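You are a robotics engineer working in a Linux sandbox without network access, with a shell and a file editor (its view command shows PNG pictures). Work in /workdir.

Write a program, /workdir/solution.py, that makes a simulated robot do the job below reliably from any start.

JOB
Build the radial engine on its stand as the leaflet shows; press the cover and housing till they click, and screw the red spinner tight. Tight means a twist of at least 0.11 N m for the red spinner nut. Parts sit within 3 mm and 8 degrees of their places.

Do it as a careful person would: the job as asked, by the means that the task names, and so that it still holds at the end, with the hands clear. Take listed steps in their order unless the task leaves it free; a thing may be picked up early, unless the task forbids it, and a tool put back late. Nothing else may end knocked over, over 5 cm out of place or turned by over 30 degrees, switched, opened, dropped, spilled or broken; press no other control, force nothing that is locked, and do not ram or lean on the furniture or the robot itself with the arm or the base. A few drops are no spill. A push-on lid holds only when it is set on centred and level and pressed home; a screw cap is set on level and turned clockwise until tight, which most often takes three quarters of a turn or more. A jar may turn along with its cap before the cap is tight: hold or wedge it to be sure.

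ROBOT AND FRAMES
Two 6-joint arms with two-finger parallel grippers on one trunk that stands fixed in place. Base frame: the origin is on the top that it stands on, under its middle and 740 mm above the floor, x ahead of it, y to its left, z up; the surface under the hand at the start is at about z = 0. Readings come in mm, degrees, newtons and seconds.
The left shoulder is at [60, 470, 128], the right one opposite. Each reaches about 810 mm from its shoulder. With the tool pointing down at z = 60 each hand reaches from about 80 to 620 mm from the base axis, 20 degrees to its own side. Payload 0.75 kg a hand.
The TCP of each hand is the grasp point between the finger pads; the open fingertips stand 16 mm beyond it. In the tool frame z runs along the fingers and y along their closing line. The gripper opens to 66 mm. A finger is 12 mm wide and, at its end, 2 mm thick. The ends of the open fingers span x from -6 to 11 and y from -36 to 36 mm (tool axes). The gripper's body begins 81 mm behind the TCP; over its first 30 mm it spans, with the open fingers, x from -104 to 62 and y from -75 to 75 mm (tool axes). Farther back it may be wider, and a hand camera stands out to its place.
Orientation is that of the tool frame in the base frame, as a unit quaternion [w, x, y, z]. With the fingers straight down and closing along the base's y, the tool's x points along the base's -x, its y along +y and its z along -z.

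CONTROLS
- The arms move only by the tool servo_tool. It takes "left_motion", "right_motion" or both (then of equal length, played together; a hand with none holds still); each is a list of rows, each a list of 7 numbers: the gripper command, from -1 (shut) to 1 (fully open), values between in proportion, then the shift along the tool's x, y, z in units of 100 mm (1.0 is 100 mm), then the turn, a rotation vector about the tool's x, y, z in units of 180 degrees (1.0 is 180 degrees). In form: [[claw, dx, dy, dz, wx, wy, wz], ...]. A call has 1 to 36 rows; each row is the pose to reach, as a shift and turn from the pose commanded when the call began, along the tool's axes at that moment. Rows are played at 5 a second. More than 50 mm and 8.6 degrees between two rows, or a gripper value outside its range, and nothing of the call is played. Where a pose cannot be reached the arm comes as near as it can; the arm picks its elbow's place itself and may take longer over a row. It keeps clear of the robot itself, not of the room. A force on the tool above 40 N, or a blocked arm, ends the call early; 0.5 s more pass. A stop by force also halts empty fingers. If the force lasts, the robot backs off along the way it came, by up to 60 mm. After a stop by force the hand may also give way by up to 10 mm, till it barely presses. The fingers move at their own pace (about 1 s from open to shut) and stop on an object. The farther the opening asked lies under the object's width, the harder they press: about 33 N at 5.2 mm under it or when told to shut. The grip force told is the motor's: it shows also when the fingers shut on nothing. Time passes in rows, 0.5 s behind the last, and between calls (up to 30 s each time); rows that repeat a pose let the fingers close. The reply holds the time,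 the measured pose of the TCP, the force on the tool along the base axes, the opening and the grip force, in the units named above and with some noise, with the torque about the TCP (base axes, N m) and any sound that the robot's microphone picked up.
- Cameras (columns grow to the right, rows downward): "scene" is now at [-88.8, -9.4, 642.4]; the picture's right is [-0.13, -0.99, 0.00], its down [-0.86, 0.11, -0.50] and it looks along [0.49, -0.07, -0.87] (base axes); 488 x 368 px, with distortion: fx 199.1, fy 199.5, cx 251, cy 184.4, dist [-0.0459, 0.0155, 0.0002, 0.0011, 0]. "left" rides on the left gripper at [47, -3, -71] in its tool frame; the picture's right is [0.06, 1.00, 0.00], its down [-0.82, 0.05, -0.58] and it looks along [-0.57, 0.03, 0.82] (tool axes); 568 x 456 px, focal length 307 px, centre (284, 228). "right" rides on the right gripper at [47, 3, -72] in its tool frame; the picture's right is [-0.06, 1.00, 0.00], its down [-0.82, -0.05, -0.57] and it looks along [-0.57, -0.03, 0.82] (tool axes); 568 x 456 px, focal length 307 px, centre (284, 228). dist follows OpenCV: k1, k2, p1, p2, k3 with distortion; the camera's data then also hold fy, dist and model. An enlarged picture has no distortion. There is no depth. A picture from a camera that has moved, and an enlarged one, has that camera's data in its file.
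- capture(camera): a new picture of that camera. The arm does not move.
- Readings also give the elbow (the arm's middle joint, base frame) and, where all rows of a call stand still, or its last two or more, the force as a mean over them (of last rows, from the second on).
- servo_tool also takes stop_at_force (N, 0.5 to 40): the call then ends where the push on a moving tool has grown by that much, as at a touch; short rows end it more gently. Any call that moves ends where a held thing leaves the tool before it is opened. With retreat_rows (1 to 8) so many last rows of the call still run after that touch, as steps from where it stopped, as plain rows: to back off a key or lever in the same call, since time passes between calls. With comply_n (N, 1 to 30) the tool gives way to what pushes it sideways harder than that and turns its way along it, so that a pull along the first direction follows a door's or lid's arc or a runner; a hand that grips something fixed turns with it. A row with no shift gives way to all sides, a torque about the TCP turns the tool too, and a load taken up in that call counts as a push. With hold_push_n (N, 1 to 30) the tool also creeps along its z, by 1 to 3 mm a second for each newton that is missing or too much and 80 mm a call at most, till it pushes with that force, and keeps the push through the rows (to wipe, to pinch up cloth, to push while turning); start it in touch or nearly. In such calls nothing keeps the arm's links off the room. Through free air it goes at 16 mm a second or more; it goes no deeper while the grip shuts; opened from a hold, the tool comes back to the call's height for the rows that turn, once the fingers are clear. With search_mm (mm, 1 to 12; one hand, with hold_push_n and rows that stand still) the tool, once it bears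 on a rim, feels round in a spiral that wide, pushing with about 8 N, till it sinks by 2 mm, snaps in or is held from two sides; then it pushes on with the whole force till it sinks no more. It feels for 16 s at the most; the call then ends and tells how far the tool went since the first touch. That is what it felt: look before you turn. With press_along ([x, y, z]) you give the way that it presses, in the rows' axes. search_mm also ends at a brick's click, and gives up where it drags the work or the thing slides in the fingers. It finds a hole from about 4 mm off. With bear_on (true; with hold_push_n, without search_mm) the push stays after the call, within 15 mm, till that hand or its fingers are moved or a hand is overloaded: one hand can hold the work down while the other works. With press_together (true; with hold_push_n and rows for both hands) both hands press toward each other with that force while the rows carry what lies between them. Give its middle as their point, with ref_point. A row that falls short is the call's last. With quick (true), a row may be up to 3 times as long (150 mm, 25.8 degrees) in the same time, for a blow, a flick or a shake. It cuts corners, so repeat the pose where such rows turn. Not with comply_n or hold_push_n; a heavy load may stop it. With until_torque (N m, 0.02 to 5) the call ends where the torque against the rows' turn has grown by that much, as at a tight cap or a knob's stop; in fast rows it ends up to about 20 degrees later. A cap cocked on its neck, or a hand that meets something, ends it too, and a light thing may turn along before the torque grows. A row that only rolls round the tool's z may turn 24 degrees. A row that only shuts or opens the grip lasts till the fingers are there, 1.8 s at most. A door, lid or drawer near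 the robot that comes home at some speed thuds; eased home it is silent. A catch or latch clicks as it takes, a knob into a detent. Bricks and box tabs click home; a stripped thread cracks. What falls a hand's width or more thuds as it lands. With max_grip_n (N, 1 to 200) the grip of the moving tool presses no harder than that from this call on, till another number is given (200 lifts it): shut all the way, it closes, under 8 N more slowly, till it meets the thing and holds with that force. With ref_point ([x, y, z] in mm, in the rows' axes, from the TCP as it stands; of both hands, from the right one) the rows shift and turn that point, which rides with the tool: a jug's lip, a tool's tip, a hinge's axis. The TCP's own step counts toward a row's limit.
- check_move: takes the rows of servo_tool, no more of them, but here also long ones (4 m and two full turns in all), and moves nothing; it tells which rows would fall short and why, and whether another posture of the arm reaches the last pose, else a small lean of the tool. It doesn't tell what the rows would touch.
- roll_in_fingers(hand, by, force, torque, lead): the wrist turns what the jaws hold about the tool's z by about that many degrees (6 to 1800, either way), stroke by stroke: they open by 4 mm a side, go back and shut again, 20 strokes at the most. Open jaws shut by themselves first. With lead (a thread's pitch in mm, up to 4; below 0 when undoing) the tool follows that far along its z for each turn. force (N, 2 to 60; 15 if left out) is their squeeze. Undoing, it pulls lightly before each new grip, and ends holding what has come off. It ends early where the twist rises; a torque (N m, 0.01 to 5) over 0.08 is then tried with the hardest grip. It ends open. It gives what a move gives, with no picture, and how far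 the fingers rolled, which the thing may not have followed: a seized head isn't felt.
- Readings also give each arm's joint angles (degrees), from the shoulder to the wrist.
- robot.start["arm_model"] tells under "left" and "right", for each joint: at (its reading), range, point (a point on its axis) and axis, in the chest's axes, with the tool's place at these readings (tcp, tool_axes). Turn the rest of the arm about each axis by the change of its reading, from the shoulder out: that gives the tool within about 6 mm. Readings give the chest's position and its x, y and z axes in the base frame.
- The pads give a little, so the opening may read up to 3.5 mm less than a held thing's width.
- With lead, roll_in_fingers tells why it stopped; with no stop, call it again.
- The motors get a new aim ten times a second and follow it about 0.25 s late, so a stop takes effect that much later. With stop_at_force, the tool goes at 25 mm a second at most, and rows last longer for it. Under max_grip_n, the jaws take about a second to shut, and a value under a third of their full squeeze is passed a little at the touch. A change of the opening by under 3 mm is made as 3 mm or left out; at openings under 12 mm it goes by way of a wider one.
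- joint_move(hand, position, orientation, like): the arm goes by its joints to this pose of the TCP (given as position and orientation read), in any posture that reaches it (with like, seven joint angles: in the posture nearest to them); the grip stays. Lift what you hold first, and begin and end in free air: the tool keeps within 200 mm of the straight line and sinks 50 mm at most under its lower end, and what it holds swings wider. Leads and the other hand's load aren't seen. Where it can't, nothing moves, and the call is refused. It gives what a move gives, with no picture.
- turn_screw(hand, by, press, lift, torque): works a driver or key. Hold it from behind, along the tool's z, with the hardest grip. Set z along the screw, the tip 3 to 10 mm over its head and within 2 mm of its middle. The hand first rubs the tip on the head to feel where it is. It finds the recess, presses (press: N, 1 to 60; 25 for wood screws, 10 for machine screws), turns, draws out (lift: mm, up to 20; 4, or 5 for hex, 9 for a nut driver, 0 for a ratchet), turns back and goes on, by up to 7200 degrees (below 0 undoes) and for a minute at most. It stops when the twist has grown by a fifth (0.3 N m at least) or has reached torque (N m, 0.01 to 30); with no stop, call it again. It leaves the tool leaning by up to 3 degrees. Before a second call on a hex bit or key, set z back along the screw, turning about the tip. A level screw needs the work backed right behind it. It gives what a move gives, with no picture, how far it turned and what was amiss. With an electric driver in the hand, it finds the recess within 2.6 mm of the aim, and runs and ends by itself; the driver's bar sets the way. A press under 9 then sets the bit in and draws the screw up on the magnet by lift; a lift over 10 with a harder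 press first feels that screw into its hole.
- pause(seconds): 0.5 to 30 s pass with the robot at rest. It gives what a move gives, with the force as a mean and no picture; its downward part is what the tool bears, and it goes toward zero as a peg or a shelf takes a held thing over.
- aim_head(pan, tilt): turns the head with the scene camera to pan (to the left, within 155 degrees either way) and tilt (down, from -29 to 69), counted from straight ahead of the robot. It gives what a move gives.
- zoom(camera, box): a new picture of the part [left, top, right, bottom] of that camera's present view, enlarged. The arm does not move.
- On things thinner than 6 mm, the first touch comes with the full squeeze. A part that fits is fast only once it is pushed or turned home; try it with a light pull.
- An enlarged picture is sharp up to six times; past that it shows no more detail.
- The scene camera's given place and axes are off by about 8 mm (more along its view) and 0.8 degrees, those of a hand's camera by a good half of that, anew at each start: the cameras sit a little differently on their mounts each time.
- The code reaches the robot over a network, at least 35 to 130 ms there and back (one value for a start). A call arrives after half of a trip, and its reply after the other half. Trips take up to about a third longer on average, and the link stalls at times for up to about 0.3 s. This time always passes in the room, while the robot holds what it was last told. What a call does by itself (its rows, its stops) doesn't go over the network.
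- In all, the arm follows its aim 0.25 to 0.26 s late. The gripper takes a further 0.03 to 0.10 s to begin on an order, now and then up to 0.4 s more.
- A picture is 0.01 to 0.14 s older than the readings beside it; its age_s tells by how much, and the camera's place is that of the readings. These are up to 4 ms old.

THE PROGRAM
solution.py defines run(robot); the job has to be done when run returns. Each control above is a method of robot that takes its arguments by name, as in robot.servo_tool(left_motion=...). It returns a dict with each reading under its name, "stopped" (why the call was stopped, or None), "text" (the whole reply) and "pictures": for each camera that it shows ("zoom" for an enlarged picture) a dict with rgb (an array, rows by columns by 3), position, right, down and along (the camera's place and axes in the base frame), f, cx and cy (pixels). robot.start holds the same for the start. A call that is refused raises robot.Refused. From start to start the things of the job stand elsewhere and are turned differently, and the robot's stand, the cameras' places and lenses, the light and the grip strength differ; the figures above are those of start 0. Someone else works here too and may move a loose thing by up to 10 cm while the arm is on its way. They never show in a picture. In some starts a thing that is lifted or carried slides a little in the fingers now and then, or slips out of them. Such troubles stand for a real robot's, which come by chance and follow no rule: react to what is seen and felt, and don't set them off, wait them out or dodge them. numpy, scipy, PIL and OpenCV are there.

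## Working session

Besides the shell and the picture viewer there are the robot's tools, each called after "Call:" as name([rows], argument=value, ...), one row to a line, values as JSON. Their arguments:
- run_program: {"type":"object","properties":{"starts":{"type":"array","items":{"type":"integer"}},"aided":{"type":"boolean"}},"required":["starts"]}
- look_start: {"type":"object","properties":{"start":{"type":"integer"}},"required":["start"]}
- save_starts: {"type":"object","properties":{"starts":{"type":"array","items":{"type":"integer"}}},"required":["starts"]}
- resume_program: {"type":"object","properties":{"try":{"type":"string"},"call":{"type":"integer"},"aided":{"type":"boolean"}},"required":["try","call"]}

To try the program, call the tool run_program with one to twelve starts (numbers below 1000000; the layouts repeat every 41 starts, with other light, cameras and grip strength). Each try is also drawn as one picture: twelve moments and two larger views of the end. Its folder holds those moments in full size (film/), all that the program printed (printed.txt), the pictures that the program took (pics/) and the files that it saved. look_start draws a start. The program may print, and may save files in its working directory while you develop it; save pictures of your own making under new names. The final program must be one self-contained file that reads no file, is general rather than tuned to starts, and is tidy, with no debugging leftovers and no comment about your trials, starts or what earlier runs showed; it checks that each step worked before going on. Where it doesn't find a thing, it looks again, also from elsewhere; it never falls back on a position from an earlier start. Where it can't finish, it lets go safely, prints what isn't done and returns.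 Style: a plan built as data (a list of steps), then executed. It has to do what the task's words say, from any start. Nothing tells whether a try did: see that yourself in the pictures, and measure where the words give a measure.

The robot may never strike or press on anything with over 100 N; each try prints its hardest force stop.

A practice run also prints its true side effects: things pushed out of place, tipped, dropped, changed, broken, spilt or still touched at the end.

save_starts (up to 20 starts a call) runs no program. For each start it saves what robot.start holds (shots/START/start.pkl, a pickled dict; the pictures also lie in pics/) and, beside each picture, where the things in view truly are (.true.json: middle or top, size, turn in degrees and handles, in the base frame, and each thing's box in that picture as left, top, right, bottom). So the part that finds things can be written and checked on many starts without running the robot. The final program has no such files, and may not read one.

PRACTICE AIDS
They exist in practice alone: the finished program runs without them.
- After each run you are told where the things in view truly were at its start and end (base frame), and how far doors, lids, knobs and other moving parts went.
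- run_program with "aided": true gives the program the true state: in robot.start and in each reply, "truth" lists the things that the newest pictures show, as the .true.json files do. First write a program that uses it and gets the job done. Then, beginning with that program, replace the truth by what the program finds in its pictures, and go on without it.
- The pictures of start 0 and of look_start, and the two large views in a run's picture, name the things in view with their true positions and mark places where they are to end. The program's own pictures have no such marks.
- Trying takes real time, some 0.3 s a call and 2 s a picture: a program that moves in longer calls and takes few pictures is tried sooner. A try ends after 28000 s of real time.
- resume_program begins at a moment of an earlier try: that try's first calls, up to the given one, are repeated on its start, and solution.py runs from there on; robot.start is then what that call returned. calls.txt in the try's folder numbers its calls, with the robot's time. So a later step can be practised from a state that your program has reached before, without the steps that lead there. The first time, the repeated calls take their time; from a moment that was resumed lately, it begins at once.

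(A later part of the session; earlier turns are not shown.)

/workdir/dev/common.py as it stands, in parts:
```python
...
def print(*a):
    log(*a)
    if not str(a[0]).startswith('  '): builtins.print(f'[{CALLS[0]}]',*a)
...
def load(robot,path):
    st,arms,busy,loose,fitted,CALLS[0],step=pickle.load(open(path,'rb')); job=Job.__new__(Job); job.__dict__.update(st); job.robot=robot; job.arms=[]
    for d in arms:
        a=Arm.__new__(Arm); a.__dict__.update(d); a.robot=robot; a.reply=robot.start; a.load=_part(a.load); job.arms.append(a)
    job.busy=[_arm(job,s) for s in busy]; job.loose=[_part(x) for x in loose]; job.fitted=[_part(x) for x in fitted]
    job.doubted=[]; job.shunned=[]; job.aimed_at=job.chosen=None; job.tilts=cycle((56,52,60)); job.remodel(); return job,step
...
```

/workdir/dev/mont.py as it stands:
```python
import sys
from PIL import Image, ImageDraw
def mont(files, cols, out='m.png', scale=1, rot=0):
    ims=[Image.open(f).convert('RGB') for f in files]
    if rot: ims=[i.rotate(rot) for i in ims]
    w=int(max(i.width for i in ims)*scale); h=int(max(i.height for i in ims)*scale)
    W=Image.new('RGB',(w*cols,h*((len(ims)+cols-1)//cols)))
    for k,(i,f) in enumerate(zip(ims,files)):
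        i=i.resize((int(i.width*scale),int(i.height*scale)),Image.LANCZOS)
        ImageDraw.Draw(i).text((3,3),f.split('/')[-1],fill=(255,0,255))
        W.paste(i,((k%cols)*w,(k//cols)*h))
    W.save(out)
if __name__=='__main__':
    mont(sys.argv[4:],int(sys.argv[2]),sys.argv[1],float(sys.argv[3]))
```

```bash
cd /workdir && cat > /tmp/pre.py <<'EOF'
import sys,glob
s,n,k=sys.argv[1],int(sys.argv[2]),int(sys.argv[3])
f=sorted(glob.glob(f'/workdir/runs/{s}/pics/*.png'),key=lambda p:int(p.split('/')[-1].split('_')[0]))
sc=[i for i,p in enumerate(f) if 'scene' in p]
i=sc[n]
print(*f[i-k:i], *f[i+5:i+9][::2])
EOF
rm -f m.png; python3 dev/mont.py m.png 4 .6 $(python3 /tmp/pre.py 061_start1026 3 4) $(python3 /tmp/pre.py 061_start1029 2 4); python3 /tmp/pre.py 061_start1026 3 4;  python3 /tmp/pre.py 061_start1029 2 4
```

```text
/workdir/runs/061_start1026/pics/584_right.png /workdir/runs/061_start1026/pics/585_zoom.png /workdir/runs/061_start1026/pics/595_right.png /workdir/runs/061_start1026/pics/596_zoom.png /workdir/runs/061_start1026/pics/610_zoom.png /workdir/runs/061_start1026/pics/612_zoom.png
/workdir/runs/061_start1029/pics/519_right.png /workdir/runs/061_start1029/pics/520_zoom.png /workdir/runs/061_start1029/pics/523_right.png /workdir/runs/061_start1029/pics/524_zoom.png /workdir/runs/061_start1029/pics/545_zoom.png /workdir/runs/061_start1029/pics/547_zoom.png
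```

View /workdir/m.png

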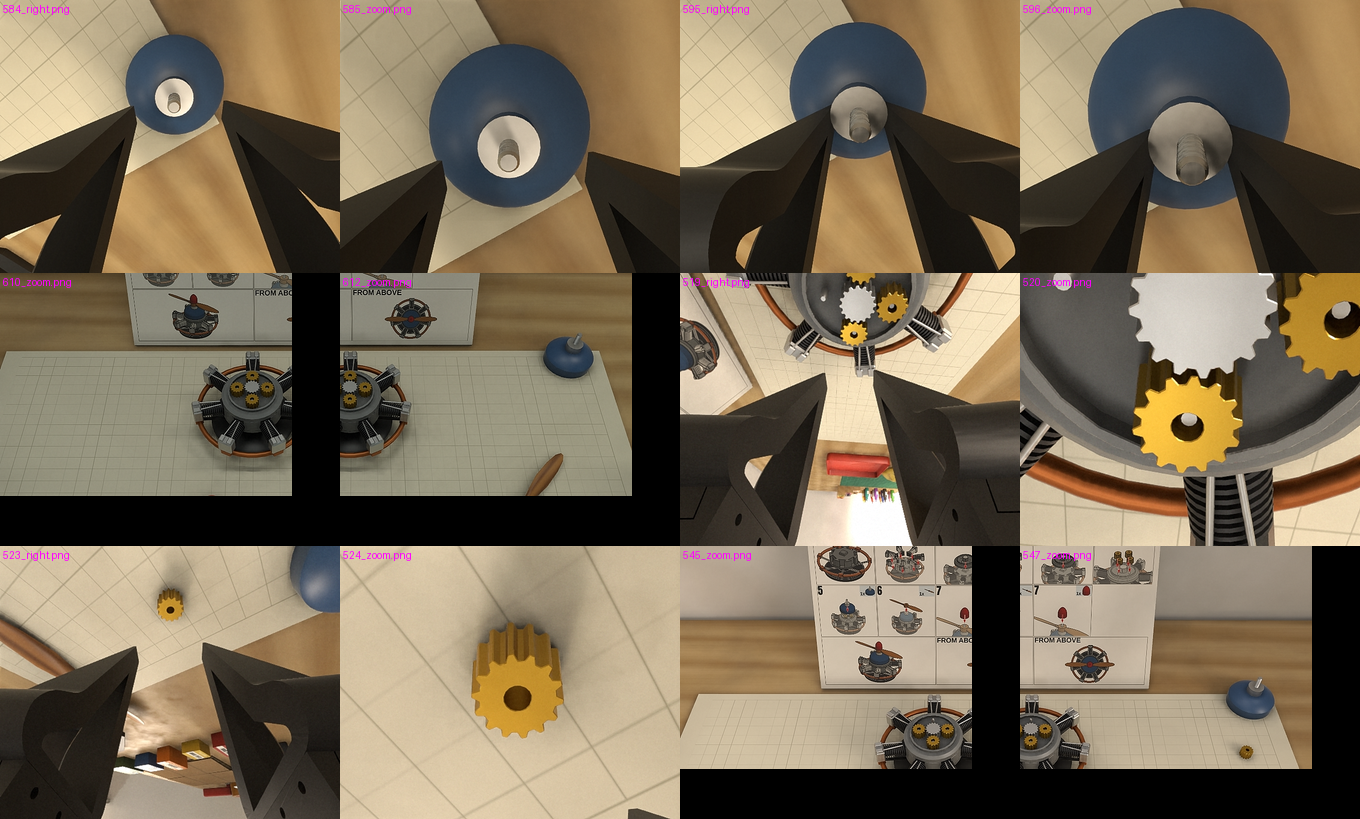

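```bash
cd /workdir && cat > dev/gears.py <<'EOF'
import sys,glob,cv2,numpy as np
out=[]
for d in sorted(glob.glob(f'/workdir/runs/{sys.argv[1]}_start*')):
    f=sorted(glob.glob(d+'/pics/*t.png'),key=lambda p:int(p.split('/')[-1].split('_')[0]))
    best=None
    for p in f[::-1]:
        im=cv2.imread(p); h=cv2.cvtColor(im,cv2.COLOR_BGR2HSV)
        m=((h[...,0]>16)&(h[...,0]<30)&(h[...,1]>170)&(h[...,2]>90)).astype(np.uint8)
        m=cv2.morphologyEx(m,cv2.MORPH_OPEN,np.ones((5,5)))
        n,_,st,c=cv2.connectedComponentsWithStats(m)
        c=c[1:][(st[1:,4]>150)&(st[1:,4]<4000)]
        k=max([int((np.linalg.norm(c-a,axis=1)<150).sum()) for a in c],default=0)
        if k>=3 and (best is None or k>best[0]): best=(k,p,im)
        if k>=4: break
    im=cv2.resize(best[2],None,fx=.6,fy=.6); cv2.putText(im,d.split('start')[-1]+' '+best[1].split('/')[-1],(3,265),0,.5,(255,0,255),1); out.append(im)
while len(out)%4: out.append(out[0]*0)
cv2.imwrite('/workdir/m.png',np.vstack([np.hstack(out[i:i+4]) for i in range(0,len(out),4)]))
EOF
rm -f m.png; python3 dev/gears.py 061; cat > solution.py <<'EOF'
def run(robot):
    print(robot.start.get('stopped'))
    print([l for l in robot.start['text'].split('\n') if not l.startswith(('left', 'chest', 'head'))])
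EOF
```

```text
(no output)
```

View /workdir/m.png

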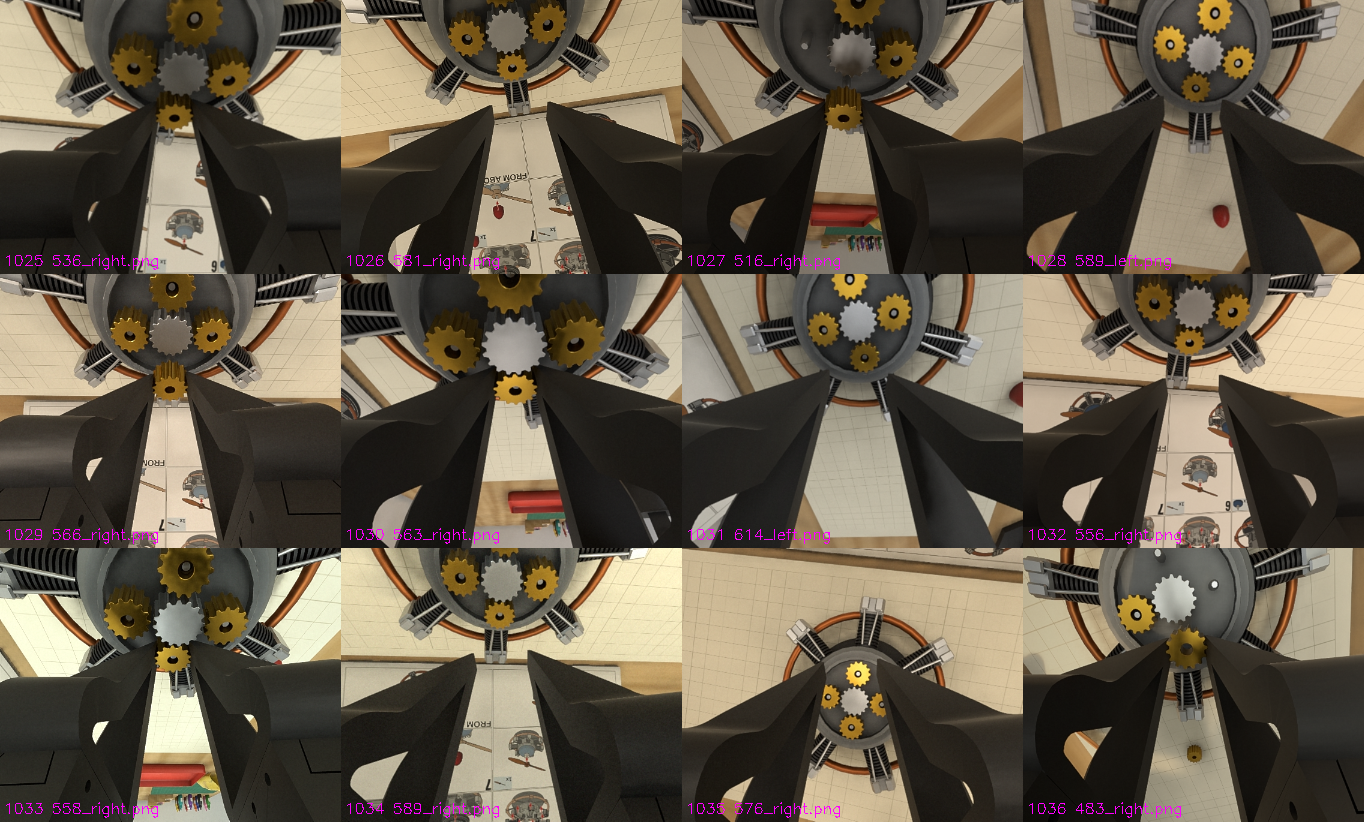

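Call:
resume_program(try="061_start1026", call=548)

```text
start 1026: the program ran to its end; ended at 673 s after 0 calls; force stops 0; side effects: none; picture: runs/062_start1026/film.png
truly, at the start (base frame, mm): finned cylinder middle [472.0, 289.0, 18.0], turned 92.0 degrees; finned cylinder middle [421.0, 304.0, 18.0], turned -54.0 degrees; finned cylinder middle [491.0, 121.0, 18.0], turned 111.0 degrees; finned cylinder middle [509.0, 403.0, 17.0], turned 176.0 degrees; finned cylinder middle [390.0, 388.0, 18.0], turned 76.0 degrees; finned cylinder middle [398.0, 163.0, 18.0], turned 144.0 degrees; finned cylinder middle [198.0, 255.0, 18.0], turned -84.0 degrees; planet gear middle [363.0, -116.0, 12.0], turned -69.0 degrees; planet gear middle [410.0, -427.0, 7.0], turned -31.0 degrees; planet gear middle [484.0, -253.0, 12.0], turned 129.0 degrees; planet gear middle [368.0, -412.0, 12.0], turned -74.0 degrees; wooden propeller middle [219.0, -228.0, 12.0], turned -41.0 degrees; crankcase cover middle [464.0, -156.0, 18.0], turned 84.0 degrees; blue gear housing middle [502.0, -362.0, 37.0], turned 135.0 degrees; red spinner nut middle [219.0, 72.0, 21.0], turned -23.0 degrees; engine stand middle [372.0, 15.0, 40.0], turned -90.0 degrees
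truly, at the end (base frame, mm): finned cylinder middle [410.0, -33.0, 58.0], turned -52.0 degrees; finned cylinder middle [315.0, 42.0, 58.0], turned 154.0 degrees; finned cylinder middle [433.0, 16.0, 58.0], turned 1.0 degrees; finned cylinder middle [357.0, -45.0, 58.0], turned -103.0 degrees; finned cylinder middle [315.0, -11.0, 58.0], turned -155.0 degrees; finned cylinder middle [357.0, 76.0, 58.0], turned 102.0 degrees; finned cylinder middle [409.0, 64.0, 58.0], turned 51.0 degrees; planet gear middle [392.0, 15.0, 85.0], turned -149.0 degrees; planet gear middle [371.0, 37.0, 85.0], turned -168.0 degrees; planet gear middle [371.0, -6.0, 85.0], turned -144.0 degrees; planet gear middle [349.0, 15.0, 85.0], turned -130.0 degrees; wooden propeller middle [219.0, -228.0, 12.0], turned -41.0 degrees; crankcase cover middle [371.0, 15.0, 80.0], turned 91.0 degrees; blue gear housing middle [497.0, -353.0, 37.0], turned 156.0 degrees; red spinner nut middle [219.0, 72.0, 21.0], turned -23.0 degrees; red tray middle [300.0, 665.0, 14.0], turned -90.0 degrees
stopped in row 5 (right hand): the held thing left the tool; the commanded pose is now the measured one
['t: 673.1', 'right_position: [499.0, -344.0, 144.0]', 'right_orientation: [-0.051, 0.747, 0.66, 0.069]', 'right_contact_force: [4.0, 0.8, 0.9]', 'right_moment: [-0.13, 0.1, 0.02]', 'right_grip_width: 0.0', 'right_grip_force: 24.7', 'right_joint angles: [12.1, 17.5, 0.0, 83.2, 9.4, 75.5, 107.0]', 'right_elbow: [203.7, -439.0, 396.1]', "right joints allow a turn about the tool's z of: [60.0, -280.0]", 'heard: thud', 'stopped in row 5 (right hand): the held thing left the tool; the commanded pose is now the measured one']
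```

Call:
resume_program(try="061_start1029", call=486)

```text
start 1029: the program ran to its end; ended at 565 s after 0 calls; force stops 0; side effects: none; picture: runs/063_start1029/film.png
truly, at the start (base frame, mm): finned cylinder middle [538.0, 364.0, 16.0], turned 163.0 degrees; finned cylinder middle [508.0, 436.0, 17.0], turned 108.0 degrees; finned cylinder middle [413.0, 204.0, 18.0], turned -142.0 degrees; finned cylinder middle [382.0, 363.0, 18.0], turned -166.0 degrees; finned cylinder middle [331.0, 286.0, 18.0], turned -18.0 degrees; finned cylinder middle [341.0, 172.0, 18.0], turned 73.0 degrees; finned cylinder middle [243.0, 363.0, 18.0], turned 142.0 degrees; planet gear middle [344.0, -107.0, 12.0], turned -44.0 degrees; planet gear middle [485.0, -283.0, 12.0], turned -130.0 degrees; planet gear middle [381.0, -337.0, 12.0], turned 159.0 degrees; planet gear middle [343.0, -394.0, 12.0], turned -96.0 degrees; wooden propeller middle [244.0, -371.0, 12.0], turned 84.0 degrees; crankcase cover middle [445.0, -190.0, 18.0], turned -90.0 degrees; blue gear housing middle [499.0, -369.0, 37.0], turned -123.0 degrees; red spinner nut middle [213.0, 264.0, 21.0], turned -16.0 degrees; engine stand middle [372.0, 15.0, 40.0], turned -90.0 degrees
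truly, at the end (base frame, mm): finned cylinder middle [315.0, -10.0, 58.0], turned -155.0 degrees; finned cylinder middle [433.0, 16.0, 58.0], turned 0.0 degrees; finned cylinder middle [410.0, -32.0, 58.0], turned -51.0 degrees; finned cylinder middle [315.0, 44.0, 58.0], turned 154.0 degrees; finned cylinder middle [357.0, 77.0, 58.0], turned 102.0 degrees; finned cylinder middle [410.0, 65.0, 58.0], turned 51.0 degrees; finned cylinder middle [357.0, -44.0, 58.0], turned -103.0 degrees; planet gear middle [371.0, 38.0, 85.0], turned -48.0 degrees; planet gear middle [349.0, 16.0, 85.0], turned -121.0 degrees; planet gear middle [385.0, -334.0, 12.0], turned 167.0 degrees; planet gear middle [371.0, -5.0, 85.0], turned -70.0 degrees; wooden propeller middle [244.0, -371.0, 12.0], turned 84.0 degrees; crankcase cover middle [371.0, 16.0, 80.0], turned 1.0 degrees; blue gear housing middle [499.0, -369.0, 37.0], turned -123.0 degrees; red spinner nut middle [213.0, 264.0, 21.0], turned -16.0 degrees; red tray middle [300.0, 665.0, 14.0], turned -90.0 degrees
stopped (right hand): the held thing left the tool; the commanded pose is now the measured one
['t: 565.1', 'right_position: [385.1, -334.2, 44.3]', 'right_orientation: [0.061, 0.883, 0.452, -0.11]', 'right_contact_force: [2.2, 0.9, 1.8]', 'right_moment: [-0.05, 0.07, 0.06]', 'right_grip_width: 0.0', 'right_grip_force: 18.9', 'right_joint angles: [26.7, 16.4, 0.0, 106.1, -7.5, 70.2, 155.8]', 'right_elbow: [187.2, -406.0, 399.1]', 'stopped (right hand): the held thing left the tool; the commanded pose is now the measured one']
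```

```bash
cd /workdir && cp final_061.py solution.py
```

```text
(no output)
```

```bash
cd /workdir && cat > dev/gears.py <<'EOF'
import sys,glob,cv2,json,numpy as np
out=[]
for d in sorted(glob.glob(f'/workdir/runs/{sys.argv[1]}_start*')):
    f=sorted(glob.glob(d+'/pics/*t.png'),key=lambda p:int(p.split('/')[-1].split('_')[0]))
    last=None
    for p in f[len(f)//2:]:
        im=cv2.imread(p); h=cv2.cvtColor(im,cv2.COLOR_BGR2HSV)
        blue=((h[...,0]>95)&(h[...,0]<125)&(h[...,1]>90))[60:300,160:420].sum()
        if blue>22000: break
        c=json.load(open(p[:-3]+'json'))
        if np.hypot(c['position'][0]-372,c['position'][1]-15)<125: last=p,im
    im=cv2.resize(last[1][:260,100:470],None,fx=.9,fy=.9); cv2.putText(im,d.split('start')[-1]+' '+last[0].split('/')[-1],(3,228),0,.5,(255,0,255),1); out.append(im)
while len(out)%4: out.append(out[0]*0)
cv2.imwrite('/workdir/m.png',np.vstack([np.hstack(out[i:i+4]) for i in range(0,len(out),4)]))
EOF
rm -f m.png; python3 dev/gears.py 061; cmp solution.py final_061.py && echo same
```

```text
same
```

View /workdir/m.png

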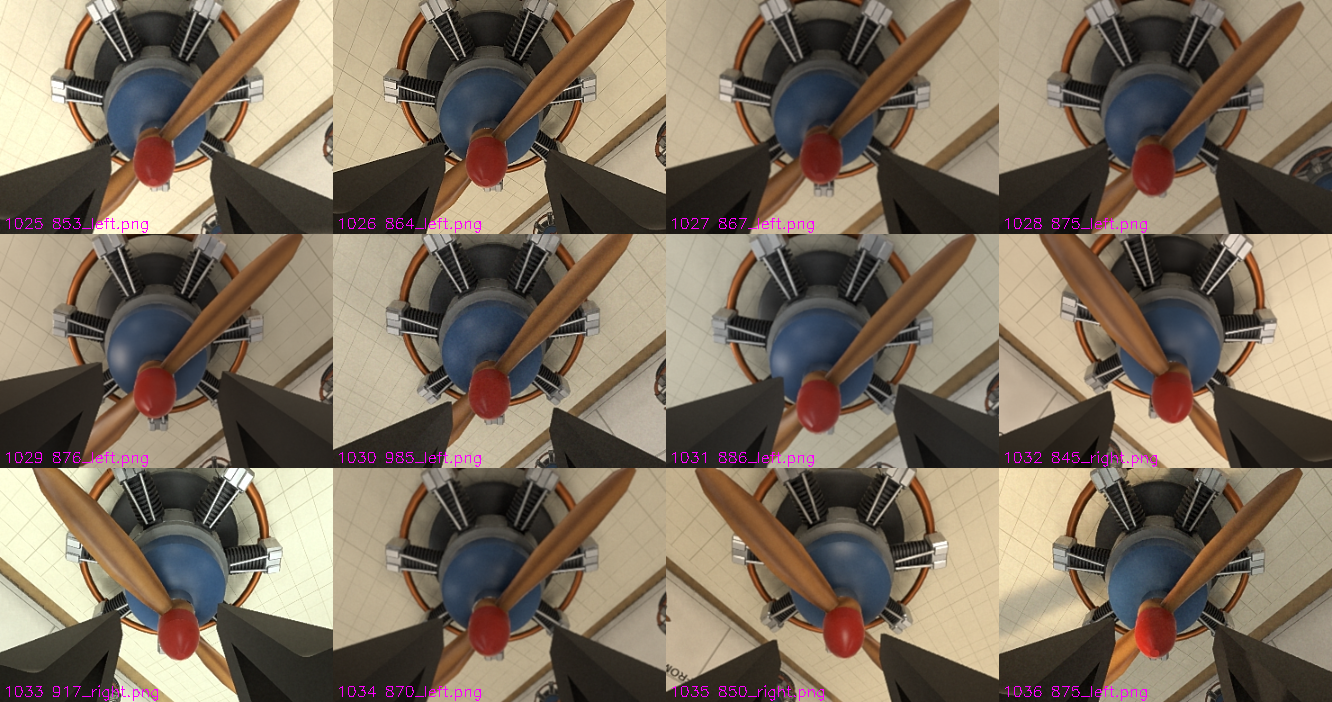

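```bash
cd /workdir && sed -i 's/\[60:300,160:420\].sum()/[70:130,250:340].mean()/; s/blue>22000/blue>.6/' dev/gears.py; rm -f m.png; python3 dev/gears.py 061
```

```text
(no output)
```

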